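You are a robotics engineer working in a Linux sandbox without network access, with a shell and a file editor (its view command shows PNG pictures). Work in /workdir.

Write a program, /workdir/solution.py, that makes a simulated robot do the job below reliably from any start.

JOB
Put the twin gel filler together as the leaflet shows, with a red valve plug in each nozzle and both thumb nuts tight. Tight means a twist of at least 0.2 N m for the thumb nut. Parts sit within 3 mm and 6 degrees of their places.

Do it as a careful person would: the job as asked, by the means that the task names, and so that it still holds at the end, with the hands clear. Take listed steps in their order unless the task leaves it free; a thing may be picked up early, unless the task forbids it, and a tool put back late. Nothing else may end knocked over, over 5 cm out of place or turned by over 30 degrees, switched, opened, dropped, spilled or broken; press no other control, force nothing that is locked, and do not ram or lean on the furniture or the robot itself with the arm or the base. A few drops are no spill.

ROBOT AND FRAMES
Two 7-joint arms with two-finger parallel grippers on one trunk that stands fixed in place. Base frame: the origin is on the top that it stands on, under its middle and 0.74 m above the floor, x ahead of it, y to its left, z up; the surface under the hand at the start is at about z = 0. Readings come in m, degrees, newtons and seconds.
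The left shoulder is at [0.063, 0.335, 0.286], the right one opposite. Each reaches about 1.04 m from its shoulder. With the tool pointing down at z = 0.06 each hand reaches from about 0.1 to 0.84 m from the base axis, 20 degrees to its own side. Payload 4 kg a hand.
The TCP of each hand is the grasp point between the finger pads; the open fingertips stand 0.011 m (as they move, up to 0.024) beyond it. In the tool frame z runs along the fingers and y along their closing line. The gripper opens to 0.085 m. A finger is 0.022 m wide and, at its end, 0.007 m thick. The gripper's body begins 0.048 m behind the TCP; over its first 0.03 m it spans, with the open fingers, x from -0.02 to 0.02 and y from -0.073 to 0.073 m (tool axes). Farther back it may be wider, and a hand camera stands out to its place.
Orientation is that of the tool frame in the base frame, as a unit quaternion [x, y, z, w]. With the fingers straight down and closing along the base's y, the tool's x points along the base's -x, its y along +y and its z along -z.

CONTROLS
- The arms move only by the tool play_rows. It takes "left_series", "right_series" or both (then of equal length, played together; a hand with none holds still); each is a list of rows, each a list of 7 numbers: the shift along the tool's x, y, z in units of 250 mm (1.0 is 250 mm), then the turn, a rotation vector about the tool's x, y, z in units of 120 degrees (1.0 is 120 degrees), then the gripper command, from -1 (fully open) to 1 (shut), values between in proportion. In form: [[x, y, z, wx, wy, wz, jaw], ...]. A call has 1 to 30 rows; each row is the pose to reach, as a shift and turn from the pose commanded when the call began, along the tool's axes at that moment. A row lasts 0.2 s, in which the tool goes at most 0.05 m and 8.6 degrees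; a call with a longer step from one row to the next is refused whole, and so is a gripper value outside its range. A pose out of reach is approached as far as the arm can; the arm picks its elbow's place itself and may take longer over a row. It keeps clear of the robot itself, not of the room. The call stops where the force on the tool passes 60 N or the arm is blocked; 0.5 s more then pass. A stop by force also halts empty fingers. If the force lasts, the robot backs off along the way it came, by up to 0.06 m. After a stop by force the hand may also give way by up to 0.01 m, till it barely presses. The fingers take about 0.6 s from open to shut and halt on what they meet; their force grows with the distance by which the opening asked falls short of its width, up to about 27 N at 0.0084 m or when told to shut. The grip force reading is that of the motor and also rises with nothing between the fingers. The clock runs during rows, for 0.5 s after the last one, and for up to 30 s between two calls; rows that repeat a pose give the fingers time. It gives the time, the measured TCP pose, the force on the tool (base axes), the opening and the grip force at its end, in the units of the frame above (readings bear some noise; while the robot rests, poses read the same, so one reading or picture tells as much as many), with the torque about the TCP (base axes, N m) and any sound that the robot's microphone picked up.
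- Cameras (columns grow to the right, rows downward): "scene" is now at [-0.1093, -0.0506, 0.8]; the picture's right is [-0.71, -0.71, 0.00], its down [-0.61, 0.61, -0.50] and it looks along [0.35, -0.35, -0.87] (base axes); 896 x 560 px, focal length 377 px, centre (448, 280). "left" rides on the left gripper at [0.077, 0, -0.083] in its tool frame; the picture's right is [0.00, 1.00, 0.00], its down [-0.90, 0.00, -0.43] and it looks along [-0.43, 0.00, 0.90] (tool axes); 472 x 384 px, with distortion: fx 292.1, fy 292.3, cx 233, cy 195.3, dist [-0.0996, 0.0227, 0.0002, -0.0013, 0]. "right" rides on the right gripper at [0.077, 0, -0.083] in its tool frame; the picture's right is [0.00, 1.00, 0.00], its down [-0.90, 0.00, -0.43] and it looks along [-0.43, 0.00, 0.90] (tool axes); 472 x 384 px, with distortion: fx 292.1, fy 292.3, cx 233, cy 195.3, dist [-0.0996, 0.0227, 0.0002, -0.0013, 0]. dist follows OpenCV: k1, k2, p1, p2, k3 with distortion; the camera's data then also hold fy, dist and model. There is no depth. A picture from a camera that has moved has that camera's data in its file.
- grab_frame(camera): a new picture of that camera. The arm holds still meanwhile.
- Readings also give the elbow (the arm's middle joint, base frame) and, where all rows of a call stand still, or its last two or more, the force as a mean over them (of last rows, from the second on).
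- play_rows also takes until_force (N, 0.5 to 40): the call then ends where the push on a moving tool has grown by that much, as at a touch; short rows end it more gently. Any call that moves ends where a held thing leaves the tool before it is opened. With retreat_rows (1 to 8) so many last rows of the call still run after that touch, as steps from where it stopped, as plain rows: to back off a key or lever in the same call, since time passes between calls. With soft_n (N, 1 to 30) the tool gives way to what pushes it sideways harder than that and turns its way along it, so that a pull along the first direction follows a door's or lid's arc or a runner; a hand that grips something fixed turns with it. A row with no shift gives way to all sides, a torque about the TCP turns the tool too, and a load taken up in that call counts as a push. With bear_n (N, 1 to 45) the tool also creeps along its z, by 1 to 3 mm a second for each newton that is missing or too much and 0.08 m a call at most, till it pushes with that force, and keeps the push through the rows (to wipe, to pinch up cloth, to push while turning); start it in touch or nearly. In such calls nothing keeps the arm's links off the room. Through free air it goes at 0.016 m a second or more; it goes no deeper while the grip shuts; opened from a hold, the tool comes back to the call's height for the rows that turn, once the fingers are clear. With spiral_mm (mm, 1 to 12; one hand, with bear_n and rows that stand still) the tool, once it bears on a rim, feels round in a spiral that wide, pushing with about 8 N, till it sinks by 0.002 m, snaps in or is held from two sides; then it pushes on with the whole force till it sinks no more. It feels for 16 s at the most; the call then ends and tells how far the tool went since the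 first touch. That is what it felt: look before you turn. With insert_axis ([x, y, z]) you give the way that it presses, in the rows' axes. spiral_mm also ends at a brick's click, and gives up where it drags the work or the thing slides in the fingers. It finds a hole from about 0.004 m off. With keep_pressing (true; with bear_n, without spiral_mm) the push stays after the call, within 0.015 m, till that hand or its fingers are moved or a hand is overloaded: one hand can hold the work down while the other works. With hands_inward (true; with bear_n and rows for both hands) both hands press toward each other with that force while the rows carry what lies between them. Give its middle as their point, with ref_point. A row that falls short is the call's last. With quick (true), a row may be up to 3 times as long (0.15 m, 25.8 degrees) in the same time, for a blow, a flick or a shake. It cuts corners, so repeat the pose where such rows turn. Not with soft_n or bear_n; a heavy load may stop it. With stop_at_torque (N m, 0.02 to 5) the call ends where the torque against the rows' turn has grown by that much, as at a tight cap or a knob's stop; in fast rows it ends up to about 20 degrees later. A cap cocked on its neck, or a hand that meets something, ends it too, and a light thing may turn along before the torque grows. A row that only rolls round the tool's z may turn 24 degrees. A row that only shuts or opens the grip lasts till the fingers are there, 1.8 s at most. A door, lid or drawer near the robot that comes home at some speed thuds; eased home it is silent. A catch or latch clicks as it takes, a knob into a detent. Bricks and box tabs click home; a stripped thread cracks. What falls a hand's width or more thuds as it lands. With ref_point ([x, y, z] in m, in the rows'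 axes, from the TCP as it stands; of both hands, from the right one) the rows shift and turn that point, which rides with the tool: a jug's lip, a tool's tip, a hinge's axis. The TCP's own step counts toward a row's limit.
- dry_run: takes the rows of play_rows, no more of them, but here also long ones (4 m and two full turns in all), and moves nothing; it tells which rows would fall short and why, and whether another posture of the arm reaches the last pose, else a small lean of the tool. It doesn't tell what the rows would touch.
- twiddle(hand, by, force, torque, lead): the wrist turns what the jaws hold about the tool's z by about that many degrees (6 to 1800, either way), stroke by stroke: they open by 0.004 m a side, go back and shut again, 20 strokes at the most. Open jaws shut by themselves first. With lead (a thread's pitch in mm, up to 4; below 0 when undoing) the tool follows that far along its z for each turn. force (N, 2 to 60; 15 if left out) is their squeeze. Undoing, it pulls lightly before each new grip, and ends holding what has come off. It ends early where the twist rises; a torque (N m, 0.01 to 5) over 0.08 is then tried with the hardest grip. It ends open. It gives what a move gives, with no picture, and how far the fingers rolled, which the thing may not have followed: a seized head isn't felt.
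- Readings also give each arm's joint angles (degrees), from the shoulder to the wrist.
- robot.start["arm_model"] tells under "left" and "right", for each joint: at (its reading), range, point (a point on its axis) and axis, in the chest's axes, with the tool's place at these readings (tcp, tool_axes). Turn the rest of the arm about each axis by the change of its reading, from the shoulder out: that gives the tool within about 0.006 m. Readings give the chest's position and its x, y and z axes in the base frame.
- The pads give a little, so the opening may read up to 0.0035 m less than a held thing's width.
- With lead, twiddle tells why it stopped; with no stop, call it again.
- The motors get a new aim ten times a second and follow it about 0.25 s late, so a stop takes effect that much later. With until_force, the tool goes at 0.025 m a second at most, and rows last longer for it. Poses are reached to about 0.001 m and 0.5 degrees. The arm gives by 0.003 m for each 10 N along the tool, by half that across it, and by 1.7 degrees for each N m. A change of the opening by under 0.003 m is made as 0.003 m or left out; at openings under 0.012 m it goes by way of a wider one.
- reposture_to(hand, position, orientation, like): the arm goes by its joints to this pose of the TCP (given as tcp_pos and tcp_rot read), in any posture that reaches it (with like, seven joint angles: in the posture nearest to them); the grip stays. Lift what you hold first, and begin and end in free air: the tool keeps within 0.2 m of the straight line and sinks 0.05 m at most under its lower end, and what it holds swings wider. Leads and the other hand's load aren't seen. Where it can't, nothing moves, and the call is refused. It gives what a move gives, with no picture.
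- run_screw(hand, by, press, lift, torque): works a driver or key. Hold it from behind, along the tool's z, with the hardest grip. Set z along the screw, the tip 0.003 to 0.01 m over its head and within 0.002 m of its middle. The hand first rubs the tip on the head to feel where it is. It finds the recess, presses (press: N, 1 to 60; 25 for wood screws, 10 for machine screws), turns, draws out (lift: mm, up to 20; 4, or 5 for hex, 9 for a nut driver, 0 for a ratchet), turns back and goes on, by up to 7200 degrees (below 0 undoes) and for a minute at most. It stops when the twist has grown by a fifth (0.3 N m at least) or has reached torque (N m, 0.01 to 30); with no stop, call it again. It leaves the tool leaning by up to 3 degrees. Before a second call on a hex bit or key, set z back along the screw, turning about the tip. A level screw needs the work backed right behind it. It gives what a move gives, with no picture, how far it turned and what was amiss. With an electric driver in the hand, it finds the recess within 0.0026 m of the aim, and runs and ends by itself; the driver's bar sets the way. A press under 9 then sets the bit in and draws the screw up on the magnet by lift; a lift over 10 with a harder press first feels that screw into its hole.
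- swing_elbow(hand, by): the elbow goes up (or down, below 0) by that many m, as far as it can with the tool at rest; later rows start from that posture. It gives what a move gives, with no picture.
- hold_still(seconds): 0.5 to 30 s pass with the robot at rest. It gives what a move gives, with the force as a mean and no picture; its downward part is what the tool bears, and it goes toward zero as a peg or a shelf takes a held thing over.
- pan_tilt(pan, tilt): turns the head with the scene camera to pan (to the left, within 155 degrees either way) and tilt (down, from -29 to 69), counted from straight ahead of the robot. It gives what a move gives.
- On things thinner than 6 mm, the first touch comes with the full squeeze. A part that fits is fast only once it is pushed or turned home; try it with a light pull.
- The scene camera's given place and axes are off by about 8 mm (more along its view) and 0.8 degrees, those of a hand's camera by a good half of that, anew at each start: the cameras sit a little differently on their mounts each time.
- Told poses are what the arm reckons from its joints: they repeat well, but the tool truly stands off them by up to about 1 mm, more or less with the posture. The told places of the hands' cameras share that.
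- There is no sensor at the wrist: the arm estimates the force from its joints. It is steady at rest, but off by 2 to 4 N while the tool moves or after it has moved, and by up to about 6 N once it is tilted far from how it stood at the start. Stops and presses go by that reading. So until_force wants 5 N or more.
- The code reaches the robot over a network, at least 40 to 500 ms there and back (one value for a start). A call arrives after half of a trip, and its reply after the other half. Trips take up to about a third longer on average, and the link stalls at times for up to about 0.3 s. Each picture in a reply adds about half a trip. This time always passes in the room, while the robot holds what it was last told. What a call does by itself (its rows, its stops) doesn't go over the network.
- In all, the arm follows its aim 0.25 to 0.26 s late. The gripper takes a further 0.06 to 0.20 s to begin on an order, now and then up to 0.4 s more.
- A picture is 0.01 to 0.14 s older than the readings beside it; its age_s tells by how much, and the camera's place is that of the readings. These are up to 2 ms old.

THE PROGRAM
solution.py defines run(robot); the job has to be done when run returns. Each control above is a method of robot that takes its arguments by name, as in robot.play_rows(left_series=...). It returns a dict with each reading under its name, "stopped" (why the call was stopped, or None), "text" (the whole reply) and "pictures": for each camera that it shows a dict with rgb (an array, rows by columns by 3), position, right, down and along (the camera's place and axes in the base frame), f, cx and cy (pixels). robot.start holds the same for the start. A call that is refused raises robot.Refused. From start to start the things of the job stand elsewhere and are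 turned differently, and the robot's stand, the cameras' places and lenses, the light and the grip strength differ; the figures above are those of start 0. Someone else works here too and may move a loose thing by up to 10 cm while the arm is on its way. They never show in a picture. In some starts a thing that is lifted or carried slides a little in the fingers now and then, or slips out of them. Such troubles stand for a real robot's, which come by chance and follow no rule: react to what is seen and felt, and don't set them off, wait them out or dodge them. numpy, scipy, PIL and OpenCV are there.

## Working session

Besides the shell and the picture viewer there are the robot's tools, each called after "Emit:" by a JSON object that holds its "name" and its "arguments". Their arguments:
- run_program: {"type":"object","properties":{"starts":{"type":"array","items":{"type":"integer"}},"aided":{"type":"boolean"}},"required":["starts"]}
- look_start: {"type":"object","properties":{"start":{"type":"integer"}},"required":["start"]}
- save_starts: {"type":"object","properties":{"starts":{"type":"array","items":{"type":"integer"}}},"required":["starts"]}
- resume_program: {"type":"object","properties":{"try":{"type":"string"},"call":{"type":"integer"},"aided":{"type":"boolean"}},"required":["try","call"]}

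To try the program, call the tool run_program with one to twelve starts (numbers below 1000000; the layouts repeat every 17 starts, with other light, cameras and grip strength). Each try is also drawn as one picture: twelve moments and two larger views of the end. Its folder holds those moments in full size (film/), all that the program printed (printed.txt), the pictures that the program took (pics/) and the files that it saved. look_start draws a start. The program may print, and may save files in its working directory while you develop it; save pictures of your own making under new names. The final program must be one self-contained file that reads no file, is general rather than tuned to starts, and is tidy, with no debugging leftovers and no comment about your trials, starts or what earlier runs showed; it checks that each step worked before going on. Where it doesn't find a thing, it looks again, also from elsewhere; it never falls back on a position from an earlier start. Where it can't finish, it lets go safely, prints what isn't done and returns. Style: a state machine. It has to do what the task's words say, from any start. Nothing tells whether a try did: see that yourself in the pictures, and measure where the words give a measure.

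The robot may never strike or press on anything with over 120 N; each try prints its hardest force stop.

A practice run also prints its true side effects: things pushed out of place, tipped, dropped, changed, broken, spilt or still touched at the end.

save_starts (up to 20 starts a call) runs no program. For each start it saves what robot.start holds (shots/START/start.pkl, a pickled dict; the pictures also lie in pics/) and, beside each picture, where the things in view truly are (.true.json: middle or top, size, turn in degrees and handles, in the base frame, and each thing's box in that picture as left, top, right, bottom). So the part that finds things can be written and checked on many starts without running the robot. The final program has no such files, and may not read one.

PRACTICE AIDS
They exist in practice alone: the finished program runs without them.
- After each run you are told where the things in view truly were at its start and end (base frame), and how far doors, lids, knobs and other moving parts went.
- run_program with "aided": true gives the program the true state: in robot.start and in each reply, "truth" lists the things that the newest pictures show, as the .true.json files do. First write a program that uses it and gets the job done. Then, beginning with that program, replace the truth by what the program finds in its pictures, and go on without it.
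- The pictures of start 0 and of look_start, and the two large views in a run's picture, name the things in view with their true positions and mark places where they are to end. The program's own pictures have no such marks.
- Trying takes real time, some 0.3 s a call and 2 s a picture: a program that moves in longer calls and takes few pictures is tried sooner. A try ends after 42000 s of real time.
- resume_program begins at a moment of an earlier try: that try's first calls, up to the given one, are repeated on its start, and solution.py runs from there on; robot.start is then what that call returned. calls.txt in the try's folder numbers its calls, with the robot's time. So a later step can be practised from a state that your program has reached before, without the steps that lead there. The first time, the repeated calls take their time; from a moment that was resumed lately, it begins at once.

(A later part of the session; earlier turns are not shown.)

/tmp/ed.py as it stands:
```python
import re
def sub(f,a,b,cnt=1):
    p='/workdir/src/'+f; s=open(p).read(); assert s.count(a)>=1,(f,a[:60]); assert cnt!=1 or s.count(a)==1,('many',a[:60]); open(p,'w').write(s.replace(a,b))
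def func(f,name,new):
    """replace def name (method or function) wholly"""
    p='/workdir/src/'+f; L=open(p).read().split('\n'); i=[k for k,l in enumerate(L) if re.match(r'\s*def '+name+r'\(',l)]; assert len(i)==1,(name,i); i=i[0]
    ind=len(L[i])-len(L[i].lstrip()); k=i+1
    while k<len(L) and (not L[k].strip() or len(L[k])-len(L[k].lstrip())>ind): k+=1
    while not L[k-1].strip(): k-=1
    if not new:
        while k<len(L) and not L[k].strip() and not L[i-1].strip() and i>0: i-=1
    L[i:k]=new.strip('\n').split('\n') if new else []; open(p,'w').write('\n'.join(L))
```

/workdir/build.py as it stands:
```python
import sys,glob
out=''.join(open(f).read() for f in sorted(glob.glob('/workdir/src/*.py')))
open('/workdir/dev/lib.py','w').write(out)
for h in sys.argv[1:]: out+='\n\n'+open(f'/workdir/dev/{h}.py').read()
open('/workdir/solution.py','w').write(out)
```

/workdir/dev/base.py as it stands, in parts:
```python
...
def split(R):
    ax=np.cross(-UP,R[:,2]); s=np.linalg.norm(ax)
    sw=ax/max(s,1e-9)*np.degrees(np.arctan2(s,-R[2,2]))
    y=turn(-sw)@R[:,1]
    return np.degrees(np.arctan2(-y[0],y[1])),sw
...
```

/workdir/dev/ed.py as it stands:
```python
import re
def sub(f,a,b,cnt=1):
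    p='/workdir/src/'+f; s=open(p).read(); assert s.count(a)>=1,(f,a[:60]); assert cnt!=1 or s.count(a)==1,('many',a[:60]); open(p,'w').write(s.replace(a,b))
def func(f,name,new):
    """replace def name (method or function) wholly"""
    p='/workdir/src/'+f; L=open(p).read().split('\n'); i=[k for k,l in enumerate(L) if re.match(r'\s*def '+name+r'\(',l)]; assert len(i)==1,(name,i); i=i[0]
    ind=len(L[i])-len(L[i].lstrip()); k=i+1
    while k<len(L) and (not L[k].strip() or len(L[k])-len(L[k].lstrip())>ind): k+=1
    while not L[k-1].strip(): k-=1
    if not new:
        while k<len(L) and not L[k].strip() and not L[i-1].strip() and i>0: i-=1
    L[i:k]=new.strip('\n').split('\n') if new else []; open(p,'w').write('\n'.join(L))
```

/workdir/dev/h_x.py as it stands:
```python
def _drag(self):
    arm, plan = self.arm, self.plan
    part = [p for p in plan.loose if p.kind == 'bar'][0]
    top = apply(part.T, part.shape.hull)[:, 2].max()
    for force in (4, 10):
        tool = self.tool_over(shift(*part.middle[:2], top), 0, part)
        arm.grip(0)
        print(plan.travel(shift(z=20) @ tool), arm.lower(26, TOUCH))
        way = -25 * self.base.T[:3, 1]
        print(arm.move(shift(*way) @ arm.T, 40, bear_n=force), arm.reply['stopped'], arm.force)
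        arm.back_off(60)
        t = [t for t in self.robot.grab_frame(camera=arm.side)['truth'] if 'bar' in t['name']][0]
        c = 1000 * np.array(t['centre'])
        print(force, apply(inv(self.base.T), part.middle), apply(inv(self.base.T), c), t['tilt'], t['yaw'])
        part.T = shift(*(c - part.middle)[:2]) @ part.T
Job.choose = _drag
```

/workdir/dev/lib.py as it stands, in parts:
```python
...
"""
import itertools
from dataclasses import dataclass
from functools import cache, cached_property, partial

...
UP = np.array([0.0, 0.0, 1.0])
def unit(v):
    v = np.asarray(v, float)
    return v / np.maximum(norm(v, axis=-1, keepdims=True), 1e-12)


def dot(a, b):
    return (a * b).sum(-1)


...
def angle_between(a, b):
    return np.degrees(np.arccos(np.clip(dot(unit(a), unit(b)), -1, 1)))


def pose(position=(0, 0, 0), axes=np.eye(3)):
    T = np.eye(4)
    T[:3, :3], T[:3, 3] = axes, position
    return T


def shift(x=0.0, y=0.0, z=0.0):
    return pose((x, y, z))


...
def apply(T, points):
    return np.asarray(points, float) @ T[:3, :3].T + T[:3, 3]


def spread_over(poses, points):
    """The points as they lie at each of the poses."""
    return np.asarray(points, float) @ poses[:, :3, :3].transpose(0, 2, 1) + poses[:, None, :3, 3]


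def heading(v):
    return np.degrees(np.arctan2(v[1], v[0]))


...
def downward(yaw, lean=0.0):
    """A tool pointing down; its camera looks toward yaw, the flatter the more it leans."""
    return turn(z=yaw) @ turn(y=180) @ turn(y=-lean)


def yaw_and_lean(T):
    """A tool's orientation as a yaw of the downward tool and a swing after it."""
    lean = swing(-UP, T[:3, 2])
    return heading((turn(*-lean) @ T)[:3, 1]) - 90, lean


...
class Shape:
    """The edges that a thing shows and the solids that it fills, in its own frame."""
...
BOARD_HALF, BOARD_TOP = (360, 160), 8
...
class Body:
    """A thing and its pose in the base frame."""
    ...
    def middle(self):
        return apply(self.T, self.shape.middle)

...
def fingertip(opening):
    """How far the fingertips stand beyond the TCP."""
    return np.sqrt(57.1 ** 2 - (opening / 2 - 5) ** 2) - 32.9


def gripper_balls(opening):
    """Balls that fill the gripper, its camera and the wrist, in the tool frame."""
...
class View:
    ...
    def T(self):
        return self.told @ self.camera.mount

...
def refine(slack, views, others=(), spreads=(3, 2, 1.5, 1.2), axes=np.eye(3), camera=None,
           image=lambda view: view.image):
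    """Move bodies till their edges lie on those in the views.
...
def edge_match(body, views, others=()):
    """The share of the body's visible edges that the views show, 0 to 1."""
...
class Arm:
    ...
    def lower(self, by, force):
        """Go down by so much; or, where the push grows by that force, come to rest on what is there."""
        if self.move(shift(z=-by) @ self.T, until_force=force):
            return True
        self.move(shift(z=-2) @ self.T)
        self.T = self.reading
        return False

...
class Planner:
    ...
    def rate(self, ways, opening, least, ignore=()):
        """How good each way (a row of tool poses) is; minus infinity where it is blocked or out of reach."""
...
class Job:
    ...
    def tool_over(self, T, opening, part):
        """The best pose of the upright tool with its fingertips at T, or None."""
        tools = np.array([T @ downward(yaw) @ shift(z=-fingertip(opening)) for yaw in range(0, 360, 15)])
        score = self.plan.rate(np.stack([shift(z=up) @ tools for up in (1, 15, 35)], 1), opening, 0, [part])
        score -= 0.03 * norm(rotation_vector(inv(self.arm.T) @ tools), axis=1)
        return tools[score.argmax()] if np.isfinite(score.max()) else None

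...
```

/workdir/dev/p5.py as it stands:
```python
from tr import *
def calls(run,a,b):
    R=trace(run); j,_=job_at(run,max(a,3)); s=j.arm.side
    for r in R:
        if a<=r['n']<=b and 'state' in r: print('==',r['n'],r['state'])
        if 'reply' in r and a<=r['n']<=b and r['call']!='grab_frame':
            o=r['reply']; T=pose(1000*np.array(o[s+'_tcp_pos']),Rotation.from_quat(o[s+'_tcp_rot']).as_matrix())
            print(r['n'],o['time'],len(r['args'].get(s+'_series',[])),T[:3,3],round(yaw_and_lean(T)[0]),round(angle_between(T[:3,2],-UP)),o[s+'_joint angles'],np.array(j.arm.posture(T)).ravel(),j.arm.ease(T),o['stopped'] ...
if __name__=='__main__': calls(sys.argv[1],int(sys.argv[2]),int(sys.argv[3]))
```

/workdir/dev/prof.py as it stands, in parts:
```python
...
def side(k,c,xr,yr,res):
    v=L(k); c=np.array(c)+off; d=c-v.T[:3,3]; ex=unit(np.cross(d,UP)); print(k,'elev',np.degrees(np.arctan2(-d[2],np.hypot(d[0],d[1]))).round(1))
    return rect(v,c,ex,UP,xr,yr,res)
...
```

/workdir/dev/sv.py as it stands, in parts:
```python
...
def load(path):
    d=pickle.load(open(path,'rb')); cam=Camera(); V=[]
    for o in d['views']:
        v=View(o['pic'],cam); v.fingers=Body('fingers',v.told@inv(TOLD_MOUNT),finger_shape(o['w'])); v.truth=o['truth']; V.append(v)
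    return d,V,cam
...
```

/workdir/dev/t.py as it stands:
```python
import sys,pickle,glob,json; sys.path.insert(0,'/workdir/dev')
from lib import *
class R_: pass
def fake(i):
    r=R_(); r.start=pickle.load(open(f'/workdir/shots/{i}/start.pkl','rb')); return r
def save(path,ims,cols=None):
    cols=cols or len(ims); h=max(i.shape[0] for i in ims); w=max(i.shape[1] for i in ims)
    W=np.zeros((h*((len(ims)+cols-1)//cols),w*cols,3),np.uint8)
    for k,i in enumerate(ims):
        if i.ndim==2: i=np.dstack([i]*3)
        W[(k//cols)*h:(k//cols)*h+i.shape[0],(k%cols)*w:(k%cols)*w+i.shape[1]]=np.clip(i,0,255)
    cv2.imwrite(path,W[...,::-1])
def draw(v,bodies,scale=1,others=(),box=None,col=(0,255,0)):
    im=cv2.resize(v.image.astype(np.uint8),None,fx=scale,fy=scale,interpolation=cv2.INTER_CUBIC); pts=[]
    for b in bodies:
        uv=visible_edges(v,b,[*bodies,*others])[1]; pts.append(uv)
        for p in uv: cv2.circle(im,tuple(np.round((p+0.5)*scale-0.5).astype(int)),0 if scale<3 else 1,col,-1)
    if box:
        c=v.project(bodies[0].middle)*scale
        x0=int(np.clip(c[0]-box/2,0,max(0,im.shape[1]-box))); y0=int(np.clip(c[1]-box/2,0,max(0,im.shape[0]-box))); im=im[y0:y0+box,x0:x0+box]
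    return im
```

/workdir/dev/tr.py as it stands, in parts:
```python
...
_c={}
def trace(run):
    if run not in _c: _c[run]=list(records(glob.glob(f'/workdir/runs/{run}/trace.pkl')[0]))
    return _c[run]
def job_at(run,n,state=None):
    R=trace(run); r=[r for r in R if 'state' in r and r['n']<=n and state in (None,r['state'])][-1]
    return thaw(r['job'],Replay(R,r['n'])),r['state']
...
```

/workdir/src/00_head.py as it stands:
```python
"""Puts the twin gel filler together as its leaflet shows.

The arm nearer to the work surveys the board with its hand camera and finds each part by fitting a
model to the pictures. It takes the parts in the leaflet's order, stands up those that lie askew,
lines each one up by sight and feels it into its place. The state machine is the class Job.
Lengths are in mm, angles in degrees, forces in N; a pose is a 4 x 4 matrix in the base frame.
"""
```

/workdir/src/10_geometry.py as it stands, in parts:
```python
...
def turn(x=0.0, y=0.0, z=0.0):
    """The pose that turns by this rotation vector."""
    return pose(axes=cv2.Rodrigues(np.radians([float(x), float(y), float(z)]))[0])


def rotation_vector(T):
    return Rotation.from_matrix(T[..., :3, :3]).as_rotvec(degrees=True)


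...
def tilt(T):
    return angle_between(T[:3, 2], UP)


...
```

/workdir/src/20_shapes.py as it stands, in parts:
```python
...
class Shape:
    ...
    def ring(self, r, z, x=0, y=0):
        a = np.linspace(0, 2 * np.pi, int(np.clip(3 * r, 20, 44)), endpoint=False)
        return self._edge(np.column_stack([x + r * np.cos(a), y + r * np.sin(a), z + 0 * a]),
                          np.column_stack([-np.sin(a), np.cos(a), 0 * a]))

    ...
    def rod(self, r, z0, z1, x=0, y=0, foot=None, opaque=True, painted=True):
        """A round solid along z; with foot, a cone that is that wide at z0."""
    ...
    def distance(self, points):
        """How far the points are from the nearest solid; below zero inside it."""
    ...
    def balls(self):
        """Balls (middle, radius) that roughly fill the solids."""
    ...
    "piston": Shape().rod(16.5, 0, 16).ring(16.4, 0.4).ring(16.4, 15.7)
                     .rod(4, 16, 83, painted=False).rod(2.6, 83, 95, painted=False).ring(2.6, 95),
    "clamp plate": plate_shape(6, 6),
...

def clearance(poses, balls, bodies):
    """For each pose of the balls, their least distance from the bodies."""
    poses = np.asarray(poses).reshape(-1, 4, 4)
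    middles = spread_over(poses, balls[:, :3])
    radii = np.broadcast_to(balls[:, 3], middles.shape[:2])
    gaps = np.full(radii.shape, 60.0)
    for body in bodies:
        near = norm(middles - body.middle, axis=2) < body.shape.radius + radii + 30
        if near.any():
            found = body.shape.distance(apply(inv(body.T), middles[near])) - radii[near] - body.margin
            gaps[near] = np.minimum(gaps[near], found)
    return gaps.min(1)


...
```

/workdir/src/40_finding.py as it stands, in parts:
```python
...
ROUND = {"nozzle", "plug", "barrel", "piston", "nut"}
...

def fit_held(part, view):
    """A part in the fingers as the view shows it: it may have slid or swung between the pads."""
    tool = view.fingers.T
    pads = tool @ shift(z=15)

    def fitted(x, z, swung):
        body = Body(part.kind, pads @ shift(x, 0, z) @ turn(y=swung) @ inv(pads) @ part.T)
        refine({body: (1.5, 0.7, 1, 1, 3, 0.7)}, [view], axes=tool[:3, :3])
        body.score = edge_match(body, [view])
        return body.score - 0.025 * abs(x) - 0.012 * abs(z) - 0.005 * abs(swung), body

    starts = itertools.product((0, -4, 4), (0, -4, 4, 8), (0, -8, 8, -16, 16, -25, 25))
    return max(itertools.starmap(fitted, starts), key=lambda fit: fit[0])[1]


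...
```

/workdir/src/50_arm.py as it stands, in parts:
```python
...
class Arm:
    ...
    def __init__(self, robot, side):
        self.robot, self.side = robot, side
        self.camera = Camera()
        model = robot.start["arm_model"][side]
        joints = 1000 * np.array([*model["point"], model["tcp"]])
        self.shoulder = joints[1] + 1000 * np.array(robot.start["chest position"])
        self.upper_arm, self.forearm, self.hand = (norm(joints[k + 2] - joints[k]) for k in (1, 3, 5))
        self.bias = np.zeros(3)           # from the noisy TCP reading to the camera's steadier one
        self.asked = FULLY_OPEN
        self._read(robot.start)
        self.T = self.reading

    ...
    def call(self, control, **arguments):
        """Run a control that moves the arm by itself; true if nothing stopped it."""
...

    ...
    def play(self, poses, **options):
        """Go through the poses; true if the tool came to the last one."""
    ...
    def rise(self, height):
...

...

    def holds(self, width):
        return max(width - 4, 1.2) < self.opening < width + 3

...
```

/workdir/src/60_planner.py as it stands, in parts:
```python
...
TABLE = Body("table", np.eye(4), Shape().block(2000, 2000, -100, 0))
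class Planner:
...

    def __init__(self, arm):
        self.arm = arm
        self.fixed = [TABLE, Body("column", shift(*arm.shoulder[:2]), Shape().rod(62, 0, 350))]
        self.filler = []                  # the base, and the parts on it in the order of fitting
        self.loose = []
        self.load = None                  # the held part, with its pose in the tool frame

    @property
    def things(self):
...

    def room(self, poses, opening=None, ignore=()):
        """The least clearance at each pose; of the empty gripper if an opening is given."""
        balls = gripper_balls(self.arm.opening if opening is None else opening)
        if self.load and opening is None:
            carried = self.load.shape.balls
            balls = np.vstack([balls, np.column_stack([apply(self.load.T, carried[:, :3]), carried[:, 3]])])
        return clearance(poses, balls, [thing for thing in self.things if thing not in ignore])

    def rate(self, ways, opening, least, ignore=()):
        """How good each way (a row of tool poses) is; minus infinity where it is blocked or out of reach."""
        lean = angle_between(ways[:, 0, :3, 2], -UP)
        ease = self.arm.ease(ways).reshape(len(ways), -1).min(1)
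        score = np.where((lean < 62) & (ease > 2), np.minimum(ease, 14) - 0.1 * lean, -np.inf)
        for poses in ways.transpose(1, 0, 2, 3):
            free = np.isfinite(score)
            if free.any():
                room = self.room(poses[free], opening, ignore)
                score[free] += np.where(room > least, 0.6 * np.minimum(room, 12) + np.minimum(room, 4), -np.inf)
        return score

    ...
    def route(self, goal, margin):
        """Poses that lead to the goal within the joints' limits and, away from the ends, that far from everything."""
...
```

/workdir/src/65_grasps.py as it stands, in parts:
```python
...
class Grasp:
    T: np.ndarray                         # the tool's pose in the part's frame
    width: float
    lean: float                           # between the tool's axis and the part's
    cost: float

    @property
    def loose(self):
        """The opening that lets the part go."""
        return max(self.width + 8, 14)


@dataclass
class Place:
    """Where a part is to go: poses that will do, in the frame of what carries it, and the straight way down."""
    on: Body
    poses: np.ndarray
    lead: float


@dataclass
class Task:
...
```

```bash
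cd /workdir/dev && python3 - <<'EOF'
s=open('h_x.py').read()
s=s.replace("tool = self.tool_over(shift(*part.middle[:2], top), 0, part)","""tools = np.array([shift(*part.middle[:2], top) @ downward(yaw, lean) @ shift(z=-fingertip(0)) for yaw in range(0, 360, 15) for lean in (0, 15, -15, 30, -30)])
        score = plan.rate(np.stack([shift(z=up) @ tools for up in (1, 15, 35)], 1), 0, 0, [part]); tool = tools[score.argmax()]; print(score.max(), yaw_and_lean(tool))""").replace("shift(z=20) @ tool), arm.lower(26","shift(z=25) @ tool), arm.lower(31")
open('h_x.py','w').write(s)
EOF
cd .. && python3 build.py h_spy h_x
```

```text
(no output)
```

Emit:
{"name": "resume_program", "arguments": {"try": "024_start13", "call": 592, "aided": true}}

```text
start 13: the program ran to its end; ended at 991 s after 16 calls; force stops 1, the hardest at 74 N; side effects: none; picture: runs/026_start13/film.png
truly, at the start (base frame, m): drip pan middle [0.651, -0.65, 0.016], turned 110.0 degrees; nozzle plate middle [0.679, -0.516, 0.022], turned 135.0 degrees; nozzle middle [0.18, -0.091, 0.021], turned -114.0 degrees; valve plug middle [0.495, -0.481, 0.018], turned 18.0 degrees; barrel middle [0.325, -0.303, 0.036], turned 95.0 degrees; piston middle [0.332, -0.457, 0.011], turned 171.0 degrees; nozzle middle [0.442, -0.059, 0.029], turned -80.0 degrees; valve plug middle [0.211, -0.238, 0.01], turned 36.0 degrees; barrel middle [0.182, -0.19, 0.036], turned -160.0 degrees; piston middle [0.342, 0.054, 0.047], turned 33.0 degrees; clamp plate middle [0.738, -0.457, 0.022], turned 135.0 degrees; push bar middle [0.629, -0.282, 0.015], turned -48.0 degrees; thumb nut middle [0.274, -0.003, 0.006], turned 56.0 degrees; thumb nut middle [0.223, -0.142, 0.014], turned -81.0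 degrees; leaflet middle [0.284, -0.622, 0.133], turned 131.0 degrees; filler base middle [0.499, -0.35, 0.092], turned 135.0 degrees
truly, at the end (base frame, m): drip pan middle [0.471, -0.362, 0.028], turned 114.0 degrees; nozzle plate middle [0.472, -0.362, 0.084], turned 115.0 degrees; nozzle middle [0.458, -0.333, 0.082], turned -125.0 degrees; barrel middle [0.485, -0.392, 0.124], turned 66.0 degrees; piston middle [0.459, -0.334, 0.15], turned 129.0 degrees; nozzle middle [0.485, -0.392, 0.082], turned -107.0 degrees; barrel middle [0.459, -0.333, 0.124], turned 125.0 degrees; piston middle [0.485, -0.393, 0.151], turned 8.0 degrees; clamp plate middle [0.472, -0.363, 0.156], turned 115.0 degrees; push bar middle [0.561, -0.314, 0.015], turned -42.0 degrees; thumb nut middle [0.505, -0.435, 0.166], turned 45.0 degrees; thumb nut middle [0.438, -0.29, 0.166], turned -152.0 degrees; filler base middle [0.472, -0.362, 0.092], turned 115.0 degrees; filler board middle [0.53, -0.318, 0.018], turned 135.0 degrees; leaflet middle [0.284, -0.622, 0.133], turned 131.0 degrees
43.08611551226389 (np.float64(-135.0), array([-21.21320344,  21.21320344,   0.        ]))
True False
False None [-0.9 -1.9  1.4]
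4 [-17.96016629 -68.72763303   7.00000184] [-33.28868679  -0.57823788 116.0000018 ] 0 86.0
-inf (np.float64(0.0), array([ 0., -0.,  0.]))
False False
False None [  0.2 -18.8   7.9]
10 [-33.28869227  -0.57823928   7.00000173] [ 38.80993698  16.50357846 115.99999796] 0 125.0
Not done: bar
```

```bash
cd /workdir/dev && python3 tr.py 026_start13 593 601 | cut -c1-200; sed -i "s/if 'bar' in t\['name'\]/if t['name'] == 'push bar'/; s/for force in (4, 10)/for force in (8, 15)/" h_x.py; cd .. && python3 build.py h_spy h_x
```

```text
Traceback (most recent call last):
  File "/workdir/dev/tr.py", line 55, in <module>
    else: show(sys.argv[1],int(sys.argv[2]),int(sys.argv[3]),sys.argv[4:])
          ~~~~^^^^^^^^^^^^^^^^^^^^^^^^^^^^^^^^^^^^^^^^^^^^^^^^^^^^^^^^^^^^
  File "/workdir/dev/tr.py", line 36, in show
    o=r['reply']; s=j.arm.side if j.arm else 'right'; Bi=inv(j.base.T) if j.plan and j.plan.filler else np.eye(4)
                                  ^^^^^
AttributeError: 'NoneType' object has no attribute 'arm'
```

Emit:
{"name": "resume_program", "arguments": {"try": "024_start13", "call": 592, "aided": true}}

```text
start 13: the program ran to its end; ended at 984 s after 14 calls; force stops 0; side effects: none; picture: runs/027_start13/film.png
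truly, at the start (base frame, m): drip pan middle [0.651, -0.65, 0.016], turned 110.0 degrees; nozzle plate middle [0.679, -0.516, 0.022], turned 135.0 degrees; nozzle middle [0.18, -0.091, 0.021], turned -114.0 degrees; valve plug middle [0.495, -0.481, 0.018], turned 18.0 degrees; barrel middle [0.325, -0.303, 0.036], turned 95.0 degrees; piston middle [0.332, -0.457, 0.011], turned 171.0 degrees; nozzle middle [0.442, -0.059, 0.029], turned -80.0 degrees; valve plug middle [0.211, -0.238, 0.01], turned 36.0 degrees; barrel middle [0.182, -0.19, 0.036], turned -160.0 degrees; piston middle [0.342, 0.054, 0.047], turned 33.0 degrees; clamp plate middle [0.738, -0.457, 0.022], turned 135.0 degrees; push bar middle [0.629, -0.282, 0.015], turned -48.0 degrees; thumb nut middle [0.274, -0.003, 0.006], turned 56.0 degrees; thumb nut middle [0.223, -0.142, 0.014], turned -81.0 degrees; leaflet middle [0.284, -0.622, 0.133], turned 131.0 degrees; filler base middle [0.499, -0.35, 0.092], turned 135.0 degrees
truly, at the end (base frame, m): drip pan middle [0.499, -0.349, 0.028], turned 135.0 degrees; nozzle plate middle [0.499, -0.349, 0.084], turned 135.0 degrees; nozzle middle [0.476, -0.326, 0.082], turned -105.0 degrees; barrel middle [0.522, -0.372, 0.124], turned 86.0 degrees; piston middle [0.477, -0.326, 0.15], turned 149.0 degrees; nozzle middle [0.522, -0.372, 0.082], turned -87.0 degrees; barrel middle [0.477, -0.326, 0.124], turned 145.0 degrees; piston middle [0.522, -0.372, 0.15], turned 29.0 degrees; clamp plate middle [0.499, -0.35, 0.156], turned 135.0 degrees; push bar middle [0.561, -0.315, 0.015], turned -43.0 degrees; thumb nut middle [0.555, -0.406, 0.166], turned 65.0 degrees; thumb nut middle [0.442, -0.293, 0.166], turned -132.0 degrees; filler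 board middle [0.53, -0.318, 0.018], turned 135.0 degrees; filler base middle [0.499, -0.349, 0.092], turned 135.0 degrees
43.08611551226389 (np.float64(-135.0), array([-21.21320344,  21.21320344,   0.        ]))
True False
False None [-2.2 -1.4  0.8]
8 [-17.96016629 -68.72763303   7.00000184] [-19.74786022 -69.14678795   7.000002  ] 180 -42.0
43.100000010566646 (np.float64(-135.0), array([-21.21320344,  21.21320344,   0.        ]))
True False
False None [-1.5 -1.   8.9]
15 [-19.74786022 -69.14678795   7.00000193] [-20.45605708 -68.44077293   7.00000202] 180 -43.0
Not done: bar
```

```bash
cd /workdir/dev && python3 - <<'EOF'
from ed import *
# ---- shapes
sub('20_shapes.py','''.rod(4, 16, 83, painted=False).rod(2.6, 83, 95, painted=False).ring(2.6, 95),''','''.rod(4, 16, 83, painted=False).ring(4, 83).rod(2.6, 83, 95, painted=False).ring(2.6, 95),''')
func('20_shapes.py','clearance','''
def least_gap(middles, radii, bodies):
    """For each row of balls, their least distance from the bodies."""
    radii = np.broadcast_to(radii, middles.shape[:2])
    gaps = np.full(radii.shape, 60.0)
    for body in bodies:
        near = norm(middles - body.middle, axis=2) < body.shape.radius + radii + 30
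        if near.any():
            found = body.shape.distance(apply(inv(body.T), middles[near])) - radii[near] - body.margin
            gaps[near] = np.minimum(gaps[near], found)
    return gaps.min(1)


def clearance(poses, balls, bodies):
    """For each pose of the balls, their least distance from the bodies."""
    return least_gap(spread_over(np.asarray(poses).reshape(-1, 4, 4), balls[:, :3]), balls[:, 3], bodies)
''')
# ---- arm
func('50_arm.py','posture','''
    def bones(self, poses):
        """With the elbow up: the way from the shoulder to the wrist, and to the elbow along that way and across it."""
        reach = poses[:, :3, 3] - self.hand * poses[:, :3, 2] - self.shoulder
        span, out = norm(reach, axis=1, keepdims=True), unit(reach)
        along = (self.upper_arm ** 2 - self.forearm ** 2 + span ** 2) / (2 * span)
        across = np.sqrt(np.maximum(self.upper_arm ** 2 - along ** 2, 0))
        return reach, out * along, unit(UP - out * out[:, 2:]) * across

    def links(self, poses):
        """Points along the upper arm and the forearm, with the elbow up or swung to either side."""
        reach, along, across = self.bones(poses)
        aside = np.cross(unit(reach), across)
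        elbows = [along + np.cos(a) * across + np.sin(a) * aside for a in np.radians((-50, 0, 50))]
        return self.shoulder + np.stack([point for elbow in elbows for t in (0.3, 0.47, 0.65, 0.82, 1)
                                         for point in (t * elbow, reach + t * (elbow - reach))], 1)

    def posture(self, poses):
        """The bends of elbow and wrist, the wrist's roll, and the twist of forearm and tool together."""
        poses = np.asarray(poses).reshape(-1, 4, 4)
        x, y, z = (poses[:, :3, k] for k in range(3))
        reach, along, across = self.bones(poses)
        upper = along + across
        fore, hinge = unit(reach - upper), unit(np.cross(UP, reach))
        roll = np.degrees(np.arctan2(dot(fore, y), dot(fore, x)))
        straightened = y - (fore + z) * (dot(y, fore) / (1 + dot(z, fore)))[:, None]
        twist = np.degrees(np.arctan2(dot(straightened, np.cross(fore, hinge)), -dot(straightened, hinge)))
        elbow = np.where(across.any(1), angle_between(upper, fore), 0)
        return elbow, angle_between(fore, z), roll, twist
''')
sub('50_arm.py','''    def holds(self, width):''','''    def untwist(self):
        """Where the shoulder has begun to turn over, go high up and bring it back."""
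        _, bend, swivel, *_ = self.joints
        if bend < 0 and abs(swivel) > 45:
            self.rise(400)
            reach, along, across = (v[0] for v in self.bones(self.T[None]))
            elbow, wrist, roll, _ = np.ravel(self.posture(self.T))
            bend = np.copysign(angle_between(along + across, UP), (along + across)[:2] @ reach[:2])
            with suppress(self.robot.Refused):
                self.call("reposture_to", position=(self.T[:3, 3] / 1000).tolist(),
                          orientation=Rotation.from_matrix(self.T[:3, :3]).as_quat().tolist(),
                          like=[-heading(reach), bend, 0, elbow, 0, wrist, ROLLSIGN * roll])

    def holds(self, width):''')
sub('00_head.py','import itertools\n','import itertools\nfrom contextlib import suppress\n')
EOF
cd .. && sed -i 's/ROLLSIGN \* roll/-roll/' src/50_arm.py && python3 build.py h_spy && cd dev && python3 p5.py 024_start2 3 30 | cut -c1-170;  python3 p5.py 024_start13 3 14 | cut -c1-170
```

```text
3 10.2 20 [543.8 618.  275.7] -157 0 [-40.7, 38.6, -21.2, 59.5, 13.2, 84.3, -0.7] [60.1 83.3 -6.9 -7.1] [25.] 
4 14.9 20 [676.  605.2 230.9] 46 0 [-30.0, 63.5, -40.6, 20.0, 36.1, 101.1, 150.9] [  20.6   99.1 -157.6 -157.4] [3.6] 
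6 20.2 22 [608.9 776.5 243.5] -156 13 [-45.7, 51.9, -23.1, 41.3, 21.5, 76.4, 5.8] [ 42.3  74.6 -13.2 -15.1] [16.2] 
7 21.4 3 [599.4 800.2 244.9] -134 15 [-46.8, 50.9, -19.1, 42.7, 18.1, 73.0, -12.6] [43.7 71.7  6.3  4.7] [16.8] 
9 26.8 22 [405.3 572.  233.7] 68 1 [-76.6, 33.3, -65.3, 96.4, 32.5, 70.6, 115.7] [  97.9   62.4 -145.9 -146.1] [6.5] 
10 27.6 1 [397.1 561.3 232.6] 61 0 [-77.9, 33.6, -67.8, 97.8, 32.7, 71.3, 121.4] [  99.3   62.9 -152.7 -152.7] [4.8] 
12 32.7 20 [475.6 547.1 233. ] -140 0 [-43.2, 27.4, -23.5, 87.3, 11.3, 67.6, -22.5] [87.8 66.9 13.2 13.3] [38.9] 
13 35.8 12 [521.9 537.9 232.7] -44 0 [-24.3, 30.1, 0.1, 79.9, 0.0, 69.9, -111.8] [ 79.7  70.1 112.6 112.6] [14.9] 
15 40.8 20 [432.8 384.3 233.3] -203 0 [-41.0, 18.9, -42.5, 103.8, 14.4, 62.8, 16.5] [104.4  61.4 -30.4 -30.6] [35.4] 
16 44.3 14 [370.8 277.4 233.5] 46 0 [-50.5, 21.2, -77.0, 113.3, 23.4, 63.5, 97.8] [ 114.3   59.  -123.8 -123.9] [12.] 
18 49.2 20 [335.9 489.1 233.1] -158 0 [-63.5, 9.6, -38.0, 113.1, 6.8, 59.7, 0.1] [114.   59.4  -6.6  -6.7] [41.3] 
19 50.5 3 [331.  520.6 233.2] -134 0 [-63.0, 10.6, -31.9, 111.2, 6.2, 60.0, -17.4] [112.2  59.7  11.3  11.5] [40.2] 
21 52.4 5 [198.4 384.4 232. ] -134 0 [-65.9, -21.6, -27.7, 134.8, -10.9, 64.6, -1.6] [135.4  62.5  27.1  26.9] [17.2] 
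23 54.6 5 [334.5 251.6 232.2] -134 1 [-95.8, -18.1, -92.0, 117.3, -19.8, 63.8, -32.9] [118.2  59.   62.7  62.4] [27.3] 
== 24 choose
== 24 search
25 78.6 1 [334.  252.  232.1] -134 0 [-95.4, -17.9, -91.7, 117.5, -19.8, 63.5, -32.9] [118.5  58.7  62.4  62.3] [27.4] 
26 81.8 11 [633.  530.8 202.7] -51 0 [-175.5, -63.9, -96.2, 55.7, -65.0, 99.6, -77.4] [ 56.8  77.5 110.6 110.5] [15.4] 
28 83.2 11 [639.8 527.6 201.9] -59 0 [-175.4, -65.5, -93.2, 54.6, -68.2, 101.2, -69.4] [ 55.7  77.6 102.6 102.6] [17.3]  w 2 (row 2: joint 1 at its end (1 is at the shoul
29 84.0 10 [643.2 526.6 203.3] -63 0 [-175.4, -66.9, -89.9, 53.4, -71.0, 103.1, -65.8] [54.5 78.4 99.  98.7] [18.3]  w 1 (row 1: joint 1 at its end (1 is at the shoulder)
30 84.9 10 [646.9 524.4 203. ] -67 1 [-175.5, -66.2, -92.1, 52.8, -69.5, 102.0, -62.8] [53.8 78.6 95.3 94.9] [19.2]  w 1 (row 1: joint 1 at its end (1 is at the shoulder)
3 9.7 20 [ 516.2 -570.3  305.5] -202 0 [-35.7, 30.1, -13.8, 67.3, 6.7, 83.7, 0.4] [67.9 83.2  4.9  4.8] [29.] 
4 14.9 23 [ 594.3 -533.5  232. ] -45 0 [-41.6, 46.6, -47.0, 62.9, 32.4, 82.6, 135.5] [ 64.1  76.8 155.1 155.1] [4.2] 
6 20.1 22 [ 764.4 -468.8  242.3] -204 13 [-10.1, 56.0, -9.9, 30.7, 17.0, 83.6, -18.7] [ 30.6  83.2 -16.7  -8.2] [10.3] 
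7 21.5 3 [ 787.9 -459.   242.8] -225 15 [-7.3, 60.4, -6.2, 21.2, 15.1, 87.1, -39.3] [ 20.4  87.4 -38.6 -29.1] [5.2] 
9 26.7 22 [ 593.5 -263.   233.4] -67 2 [-15.2, 40.5, -44.9, 73.1, 30.0, 76.7, 84.1] [ 73.6  71.5 104.  105.7] [17.] 
10 27.9 3 [ 567.7 -236.7  232.1] -45 0 [-16.4, 40.5, -50.8, 76.7, 31.3, 77.0, 100.5] [ 77.3  70.9 123.7 124. ] [12.1] 
12 31.1 12 [ 529.4 -378.6  232.5] -135 0 [-25.7, 29.0, -30.5, 86.7, 15.1, 68.2, 37.9] [87.2 66.9 50.5 50.3] [30.4] 
14 34.4 12 [ 269.2 -222.   233.4] -45 0 [-38.3, -7.0, -57.6, 124.4, -6.8, 59.5, 119.2] [125.2  58.8 106.8 106.8] [16.3] Traceback (most recent call last):
  File "<stdin>", line 66, in <module>
  File "/workdir/dev/ed.py", line 3, in sub
    p='/workdir/src/'+f; s=open(p).read(); assert s.count(a)>=1,(f,a[:60]); assert cnt!=1 or s.count(a)==1,('many',a[:60]); open(p,'w').write(s.replace(a,b))
                                                  ^^^^^^^^^^^^^
AssertionError: ('00_head.py', 'import itertools\n')
```

```bash
cd /workdir/dev && head -12 ../src/10_geometry.py; python3 - <<'EOF'
from t import *
for i in (0,2):
    m=fake(i).start['arm_model']
    for s in m: print(s,np.round(m[s]['axis'],2).tolist(), m[s]['at'])
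EOF
grep -n "def untwist" -A14 ../src/50_arm.py
```

```text
import itertools
from dataclasses import dataclass
from functools import cache, cached_property, partial

import cv2
import numpy as np
from numpy.linalg import inv, norm
from scipy.spatial.transform import Rotation

# ---------------------------------------------------------------- geometry

UP = np.array([0.0, 0.0, 1.0])
left [[0.0, 0.0, -1.0], [0.54, 0.84, 0.0], [0.56, -0.36, 0.74], [0.61, 0.79, -0.08], [0.79, -0.61, 0.02], [0.61, 0.79, 0.0], [-0.0, 0.0, -1.0]] [32.86, 41.86, -6.5, 47.39, 4.35, 90.95, 142.35]
right [[0.0, 0.0, 1.0], [0.16, 0.99, 0.0], [-0.21, 0.03, -0.98], [0.58, 0.81, -0.1], [-0.8, 0.59, 0.1], [0.59, 0.8, -0.0], [0.0, 0.0, 1.0]] [-9.43, 12.17, 27.01, 85.13, -5.49, 84.05, -143.53]
left [[0.0, 0.0, -1.0], [-0.53, 0.85, 0.0], [0.32, 0.2, 0.93], [-0.69, 0.72, 0.08], [0.68, 0.69, -0.25], [-0.71, 0.7, 0.0], [-0.0, 0.0, -1.0]] [-32.0, 22.0, 12.91, 82.96, -4.92, 75.59, -134.74]
right [[0.0, 0.0, 1.0], [-0.81, 0.59, 0.0], [-0.26, -0.35, -0.9], [-0.76, 0.65, -0.04], [-0.65, -0.76, 0.03], [-0.76, 0.65, 0.0], [0.0, -0.0, 1.0]] [54.15, 25.97, 5.17, 65.78, -2.36, 88.31, 130.49]
102:    def untwist(self):
103-        """Where the shoulder has begun to turn over, go high up and bring it back."""
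104-        _, bend, swivel, *_ = self.joints
105-        if bend < 0 and abs(swivel) > 45:
106-            self.rise(400)
107-            reach, along, across = (v[0] for v in self.bones(self.T[None]))
108-            elbow, wrist, roll, _ = np.ravel(self.posture(self.T))
109-            bend = np.copysign(angle_between(along + across, UP), (along + across)[:2] @ reach[:2])
110-            with suppress(self.robot.Refused):
111-                self.call("reposture_to", position=(self.T[:3, 3] / 1000).tolist(),
112-                          orientation=Rotation.from_matrix(self.T[:3, :3]).as_quat().tolist(),
113-                          like=[-heading(reach), bend, 0, elbow, 0, wrist, -roll])
114-
115-    def holds(self, width):
116-        return max(width - 4, 1.2) < self.opening < width + 3
```

```bash
cd /workdir/dev && cat > p8.py <<'EOF'
from tr import *
import tr
for p in sorted(glob.glob('/workdir/runs/02[04]_start*')):
    run=p.split('/')[-1]; R=trace(run); j,_=job_at(run,30); s=j.arm.side; out=[]; last=False
    Q=[(r['n'],r['reply'][s+'_joint angles']) for r in R if 'reply' in r and r['call']!='grab_frame']
    for n,q in Q:
        c=q[1]<0 and abs(q[2])>45
        if c and not last: out.append([n,0,0])
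        if c: out[-1][1]=min(out[-1][1],round(q[1])); out[-1][2]=max(out[-1][2],round(abs(q[2])))
        last=c
    print(run,s,out,'max q3',max(abs(q[2]) for n,q in Q),'max q1',max(abs(q[0]) for n,q in Q),'max q2',max(q[1] for n,q in Q)); tr._c.clear()
EOF
python3 p8.py
```

```text
020_start0 right [] max q3 119.1 max q1 149.9 max q2 72.0
020_start1 right [] max q3 128.7 max q1 60.8 max q2 71.5
020_start11 right [] max q3 103.4 max q1 55.6 max q2 66.4
020_start14 right [[14, -59, 87], [344, -6, 55]] max q3 128.4 max q1 123.2 max q2 86.6
020_start16 right [] max q3 112.3 max q1 70.3 max q2 70.4
020_start3 right [] max q3 117.5 max q1 90.1 max q2 69.0
020_start4 right [] max q3 114.3 max q1 85.4 max q2 68.7
020_start6 right [] max q3 116.5 max q1 82.7 max q2 79.5
024_start10 left [] max q3 113.2 max q1 72.0 max q2 74.5
024_start12 right [] max q3 60.5 max q1 77.8 max q2 68.1
024_start13 right [[14, -7, 58], [619, -72, 126]] max q3 126.5 max q1 153.4 max q2 73.6
024_start15 right [] max q3 73.9 max q1 96.8 max q2 85.5
024_start2 left [[23, -82, 135], [178, -66, 136], [302, -68, 134], [426, -52, 63]] max q3 135.9 max q1 175.6 max q2 63.5
024_start5 right [] max q3 116.8 max q1 97.5 max q2 72.2
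024_start7 right [] max q3 115.9 max q1 109.2 max q2 72.2
024_start8 right [] max q3 118.6 max q1 97.5 max q2 82.7
024_start9 right [] max q3 117.1 max q1 94.6 max q2 72.4
```

```bash
cd /workdir/dev && cat > p8.py <<'EOF'
from tr import *
import tr, collections
for p in sorted(glob.glob('/workdir/runs/02[04]_start*')):
    run=p.split('/')[-1]; R=trace(run); j,_=job_at(run,30); s=j.arm.side; st=None; W=collections.defaultdict(float); worst=(99,)
    leaf=[b for b in j.plan.fixed if b.kind=='leaflet']
    for r in R:
        if 'state' in r: st=r['state']
        if 'reply' in r and r['call']!='grab_frame':
            o=r['reply']; T=pose(1000*np.array(o[s+'_tcp_pos']),Rotation.from_quat(o[s+'_tcp_rot']).as_matrix())
            reach,al,ac=(v[0] for v in j.arm.bones(T[None])); e=1000*np.array(o[s+'_elbow'])-j.arm.shoulder
            a=angle_between(e-al,ac); W[st]=max(W[st],a)
            pts=j.arm.shoulder+np.array([q for t in np.linspace(.3,1,8) for q in (t*e,reach+t*(e-reach))])
            g=least_gap(pts[None],65,leaf)[0]; gm=least_gap(j.arm.links(T[None]),65,leaf)[0]
            worst=min(worst,(round(g),round(gm),r['n'],st,round(a)))
    print(run,{k:round(v) for k,v in W.items() if v>50},worst); tr._c.clear()
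EOF
python3 p8.py
```

```text
020_start0 {'pick': 61, 'advance': 61, 'run_down': 97, 'tighten': 58} (60, 54, 33, 'pick', 3)
020_start1 {'pick': 60, 'advance': 60, 'run_down': 96, 'tighten': 103, 'give_up': 99} (29, 60, 336, 'run_down', 71)
020_start11 {'pick': 61, 'search': 63} (60, 34, 25, 'pick', 6)
020_start14 {'survey': 79, 'pick': 77, 'advance': 53, 'run_down': 81, 'tighten': 103, 'give_up': 100} (29, 49, 176, 'pick', 68)
020_start16 {'pick': 51, 'advance': 51, 'run_down': 88, 'tighten': 51} (28, 60, 350, 'run_down', 73)
020_start3 {'pick': 56, 'advance': 56, 'run_down': 93} (51, 60, 358, 'run_down', 74)
020_start4 {'pick': 57, 'advance': 57, 'run_down': 92, 'tighten': 64} (60, 60, 1, 'find_bench', 8)
020_start6 {'pick': 66, 'carry': 50, 'advance': 57, 'run_down': 95} (27, 60, 434, 'run_down', 73)
024_start10 {'pick': 60, 'advance': 60, 'run_down': 97, 'tighten': 90} (60, 60, 1, 'find_bench', 12)
024_start12 {} (51, 17, 27, 'pick', 7)
024_start13 {'pick': 53, 'search': 86, 'run_down': 94, 'tighten': 90, 'give_up': 69} (46, -10, 297, 'pick', 35)
024_start15 {'pick': 54, 'search': 54} (10, -8, 119, 'insert', 27)
024_start2 {'search': 88, 'pick': 84, 'carry': 85, 'line_up': 78, 'insert': 78, 'release': 78, 'advance': 77, 'give_up': 76} (60, 60, 1, 'find_bench', 5)
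024_start5 {'pick': 58, 'advance': 58, 'run_down': 95, 'tighten': 96} (30, 51, 438, 'run_down', 71)
024_start7 {'pick': 61, 'advance': 61, 'run_down': 94, 'tighten': 88} (51, 60, 411, 'run_down', 72)
024_start8 {'pick': 67, 'carry': 55, 'line_up': 55, 'insert': 55, 'release': 54, 'advance': 67, 'run_down': 91, 'tighten': 99} (-2, -8, 183, 'pick', 41)
024_start9 {'run_down': 90, 'tighten': 97} (42, 60, 372, 'run_down', 73)
```

```bash
cd /workdir/dev && cat > p9.py <<'EOF'
from tr import *
run,a,b=sys.argv[1],int(sys.argv[2]),int(sys.argv[3])
R=trace(run); j,_=job_at(run,30); s=j.arm.side
for r in R:
    if not a<=r['n']<=b: continue
    if 'state' in r: print('==',r['state'])
    if 'reply' in r and r['call']!='grab_frame':
        o=r['reply']; T=pose(1000*np.array(o[s+'_tcp_pos']),Rotation.from_quat(o[s+'_tcp_rot']).as_matrix())
        reach,al,ac=(v[0] for v in j.arm.bones(T[None])); e=1000*np.array(o[s+'_elbow'])-j.arm.shoulder
        print(r['n'],o['time'],'twist',round(j.arm.posture(T)[3][0]),'swivel',round(np.degrees(np.arctan2((e-al)@np.cross(unit(reach),ac),(e-al)@ac))),'q7',o[s+'_joint angles'][6],'elbow z',o[s+'_elbow'][2])
EOF
python3 p9.py 024_start9 362 392; python3 tr.py 024_start9 | tail -4 | cut -c1-300
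```

```text
362 619.1 twist -160 swivel -79 q7 -109.3 elbow z 0.468
363 622.5 twist -5 swivel 12 q7 -13.2 elbow z 0.6399
364 625.2 twist 128 swivel 63 q7 86.0 elbow z 0.5211
365 628.6 twist -27 swivel -22 q7 -6.8 elbow z 0.6289
366 631.3 twist -160 swivel -62 q7 -115.8 elbow z 0.529
367 634.4 twist -5 swivel 24 q7 -22.9 elbow z 0.6252
368 637.2 twist 128 swivel 66 q7 85.0 elbow z 0.5132
369 640.6 twist -27 swivel -21 q7 -8.1 elbow z 0.63
370 643.4 twist -160 swivel -56 q7 -118.0 elbow z 0.548
371 646.6 twist -5 swivel 28 q7 -26.2 elbow z 0.6171
372 649.5 twist 128 swivel 73 q7 82.0 elbow z 0.486
373 652.8 twist -27 swivel -16 q7 -11.8 elbow z 0.637
374 655.5 twist -160 swivel -60 q7 -116.5 elbow z 0.5351
375 658.6 twist -5 swivel 25 q7 -24.0 elbow z 0.6219
376 661.4 twist 128 swivel 69 q7 83.4 elbow z 0.5001
377 664.7 twist -27 swivel -18 q7 -10.1 elbow z 0.6331
378 667.4 twist -160 swivel -71 q7 -111.8 elbow z 0.4951
379 670.5 twist -4 swivel 17 q7 -17.6 elbow z 0.633
380 673.3 twist 128 swivel 67 q7 83.9 elbow z 0.5052
381 676.5 twist -27 swivel -19 q7 -9.4 elbow z 0.632
382 679.3 twist -160 swivel -69 q7 -112.8 elbow z 0.5039
383 682.5 twist -5 swivel 19 q7 -19.5 elbow z 0.63
384 685.2 twist 128 swivel 73 q7 81.5 elbow z 0.4828
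385 688.3 twist -27 swivel -15 q7 -12.6 elbow z 0.6372
386 691.1 twist -160 swivel -59 q7 -116.7 elbow z 0.537
387 692.5 twist -160 swivel -59 q7 -116.6 elbow z 0.537
388 693.4 twist -160 swivel -59 q7 -116.6 elbow z 0.537
389 694.4 twist -160 swivel -58 q7 -118.7 elbow z 0.553
== run_down
390 695.6 twist -160 swivel -58 q7 -118.7 elbow z 0.553
391 697.9 twist -111 swivel -49 q7 -75.7 elbow z 0.58
392 698.8 twist -112 swivel -49 q7 -76.0 elbow z 0.5771
 nut: 331 choose, 331 pick, 339 carry, 341 line_up, 344 insert, 346 release, 349 run_down, 389 run_down, 396 advance, 
 nut: 397 choose, 397 pick, 405 carry, 407 line_up, 410 insert, 412 release, 415 run_down, 455 run_down, 462 tighten, 505 advance, 
 bar: 506 choose, 506 search, 513 choose, 513 pick, 521 carry, 523 line_up, 526 insert, 528 release, 531 press, 538 advance, 
 end: 538 finish, 539 end, 
```

```bash
cd /workdir/dev && python3 - <<'EOF'
from ed import *
sub('10_geometry.py','import itertools\n','import itertools\nfrom contextlib import suppress\n')
func('50_arm.py','untwist','''
    @property
    def turning_over(self):
        """Whether the shoulder has swung round behind its upright, where it soon runs into a limit."""
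        return self.joints[1] < 0 and abs(self.joints[2]) > 45

    def straighten(self):
        """Bring the joints back to the posture with the elbow up."""
        elbow, wrist, roll, _ = np.ravel(self.posture(self.T))
        azimuth = heading(self.T[:3, 3] - self.shoulder)
        with suppress(self.robot.Refused):
            self.call("reposture_to", position=(self.T[:3, 3] / 1000).tolist(),
                      orientation=Rotation.from_matrix(self.T[:3, :3]).as_quat().tolist(),
                      like=[self.sense * azimuth, 0, 0, elbow, 0, wrist, self.sense * roll])
''')
sub('50_arm.py','''        self.bias = np.zeros(3) ''','''        self.sense = np.sign(model["axis"][0][2])    # of the joints that turn about the upright
        self.bias = np.zeros(3) ''')
# ---- planner
sub('60_planner.py','''    def __init__(self, arm):
        self.arm = arm
        self.fixed = [TABLE, Body("column", shift(*arm.shoulder[:2]), Shape().rod(62, 0, 350))]
''','''    def __init__(self, arm):
        self.arm = arm
        x, y, _ = arm.shoulder
        trunk = [Body("trunk", shift(*place), Shape().rod(62, 0, top))
                 for place, top in (((x, y), 350), ((x, -y), 350), ((-100, 0), 800))]
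        self.fixed = [TABLE, *trunk]
''')
sub('60_planner.py','''        self.load = None                  # the held part, with its pose in the tool frame
''','''        self.load = None                  # the held part, with its pose in the tool frame
        self.shunned = []                 # tool poses to which the arm didn't get
''')
func('60_planner.py','room','''
    def room(self, poses, opening=None, ignore=()):
        """The least clearance of the arm and its load at each pose; with an opening given, of the empty arm."""
        poses = np.asarray(poses).reshape(-1, 4, 4)
        things = [thing for thing in self.things if thing not in ignore]
        balls = gripper_balls(self.arm.opening if opening is None else opening)
        if self.load and opening is None:
            carried = self.load.shape.balls
            balls = np.vstack([balls, np.column_stack([apply(self.load.T, carried[:, :3]), carried[:, 3]])])
        tall = [thing for thing in things if thing.kind not in ("trunk", "table")]
        return np.minimum(clearance(poses, balls, things), least_gap(self.arm.links(poses), 65, tall))
''')
sub('60_planner.py','''        for poses in ways.transpose(1, 0, 2, 3):
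''','''        for T in self.shunned:
            near = norm(ways[:, :, :3, 3] - T[:3, 3], axis=2).min(1) < 70
            score -= 12 * (near & (norm(rotation_vector(inv(T) @ ways[:, 0]), axis=1) < 25))
        for poses in ways.transpose(1, 0, 2, 3):
''')
func('60_planner.py','travel','''
    def follow(self, goal):
        """Go to the pose by a free way; true if the tool came there."""
        for _ in range(3):
            poses = self.route(goal, 22) or self.route(goal, 8)
            if not poses:
                return False
            arrived = self.arm.play(poses)
            self.arm.T = self.arm.reading
            if arrived or self.arm.reply["stopped"]:
                return arrived
        return False

    def travel(self, goal):
        """Go to the pose, after setting the arm right high up if need be; true if the tool came there."""
        arm = self.arm
        if arm.turning_over and self.follow(shift(z=max(400 - arm.T[2, 3], 0)) @ arm.T):
            arm.straighten()
        if self.follow(goal):
            return True
        if not arm.reply["stopped"]:
            self.shunned.append(goal)
        return False
''')
# ---- finding
sub('40_finding.py','''def fit_held(part, view):''','''def lodged(pan, view, known):
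    """How high the pan is over its pose by the view: a side of it may lie on a rail."""
    def fitted(up, roll, pitch):
        body = Body(pan.kind, pan.T @ shift(z=up) @ turn(roll, pitch))
        refine({body: (1.5, 1.5, 1, 2, 1, 1)}, [view], known, axes=pan.T[:3, :3])
        return edge_match(body, [view], known), (body.T - pan.T)[2, 3]

    return max(itertools.starmap(fitted, ((0, 0, 0), (2, 4, 0), (2, -4, 0), (2, 0, 2), (2, 0, -2), (4, 0, 0))))[1]


def fit_held(part, view):''')
# ---- grasps
open('/workdir/src/65_grasps.py','a').write('''def way_to_shove(plan, board, part):
    """The tool's first pose and the straight way in which the shut fingers push the part into the open, or None."""
    def beyond_board(point):
        return max(*(np.abs(apply(inv(board.T), point)[:2]) - BOARD_HALF + 20), 0)

    heights = apply(part.T, part.shape.hull)[:, 2]
    on_edge = part.kind not in ROUND and 45 < tilt(part.T) < 135
    middle = np.array([*part.middle[:2], heights.max() - 8 if on_edge else heights.min() + 3])
    others = [thing for thing in plan.things if thing is not part]
    neighbours = [Body("fittings", board.T), *(thing for thing in others if thing not in (TABLE, board))]
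    lifted = shift(z=2) @ part.T
    least = min(clearance(lifted, part.shape.balls, others)[0], 1) - 0.5
    best = (-np.inf, None)
    for yaw, length in itertools.product(heading(part.T[:3, 0]) + np.arange(0, 360, 15), (40, 80, 120, 160)):
        ahead = turn(z=yaw)[:3, 0]
        swept = np.array([shift(*k * ahead) @ lifted for k in range(10, length + 1, 10)])
        if (clearance(swept, part.shape.balls, others).min() < least
                or beyond_board(middle + length * ahead) > beyond_board(middle) + 5):
            continue
        behind = middle - np.outer(np.arange(0, 130, 2), ahead)
        start = behind[np.flatnonzero(part.shape.distance(apply(inv(part.T), behind)) < 20).max(initial=0)]
        tools = np.array([shift(*start + abs(lean) / 5 * UP) @ downward(yaw + aside, lean) @ shift(z=-fingertip(0))
                          for aside in range(0, 360, 90) for lean in (0, 25, -25)])
        way = (length + 12) * ahead
        score = plan.rate(np.stack([shift(z=up) @ tools for up in (0, 15, 30, 50)], 1), 0, 1)
        score += plan.rate(np.stack([shift(*t * way) @ tools for t in np.linspace(0.1, 1, 8)], 1), 0, 1, [part]) / 2
        score += 4 * min(clearance(swept[-1], part.shape.balls, neighbours)[0], 15) - 0.1 * length
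        best = max(best, (score.max(), (tools[score.argmax()], way)), key=lambda item: item[0])
    return best[1]


''')
EOF
tail -42 ../src/65_grasps.py | head -12
```

```text
                 if clearance(board.T @ T, shape.balls, others)[0] > 3 and norm((board.T @ T - part.T)[:3, 3]) > 5]
        if empty:
            yield Place(board, np.concatenate([spins(kind, T) for T in empty]), SOCKET_DEPTH[kind])
    yield Place(board, np.array([shift(*spot) @ turn(z=yaw) for spot in spots for yaw in range(0, 360, 15)]), 2)
    if kind in ROUND and tilt(part.T) > 50:
        shoulder, lift = apply(inv(board.T), plan.arm.shoulder), shift(z=shape.hull[:, 0].max() + 1)
        across = [shift(*spot) @ turn(z=heading(spot - shoulder) + yaw) for spot in spots for yaw in (-90, -60, 60, 90)]
        lying = [turn(y=90) @ turn(z=spin) @ shift(*-shape.middle) for spin in (0, 180)]
        yield Place(board, np.array([lift @ A @ B for A in across for B in lying]), 2)


def way_to_shove(plan, board, part):
```

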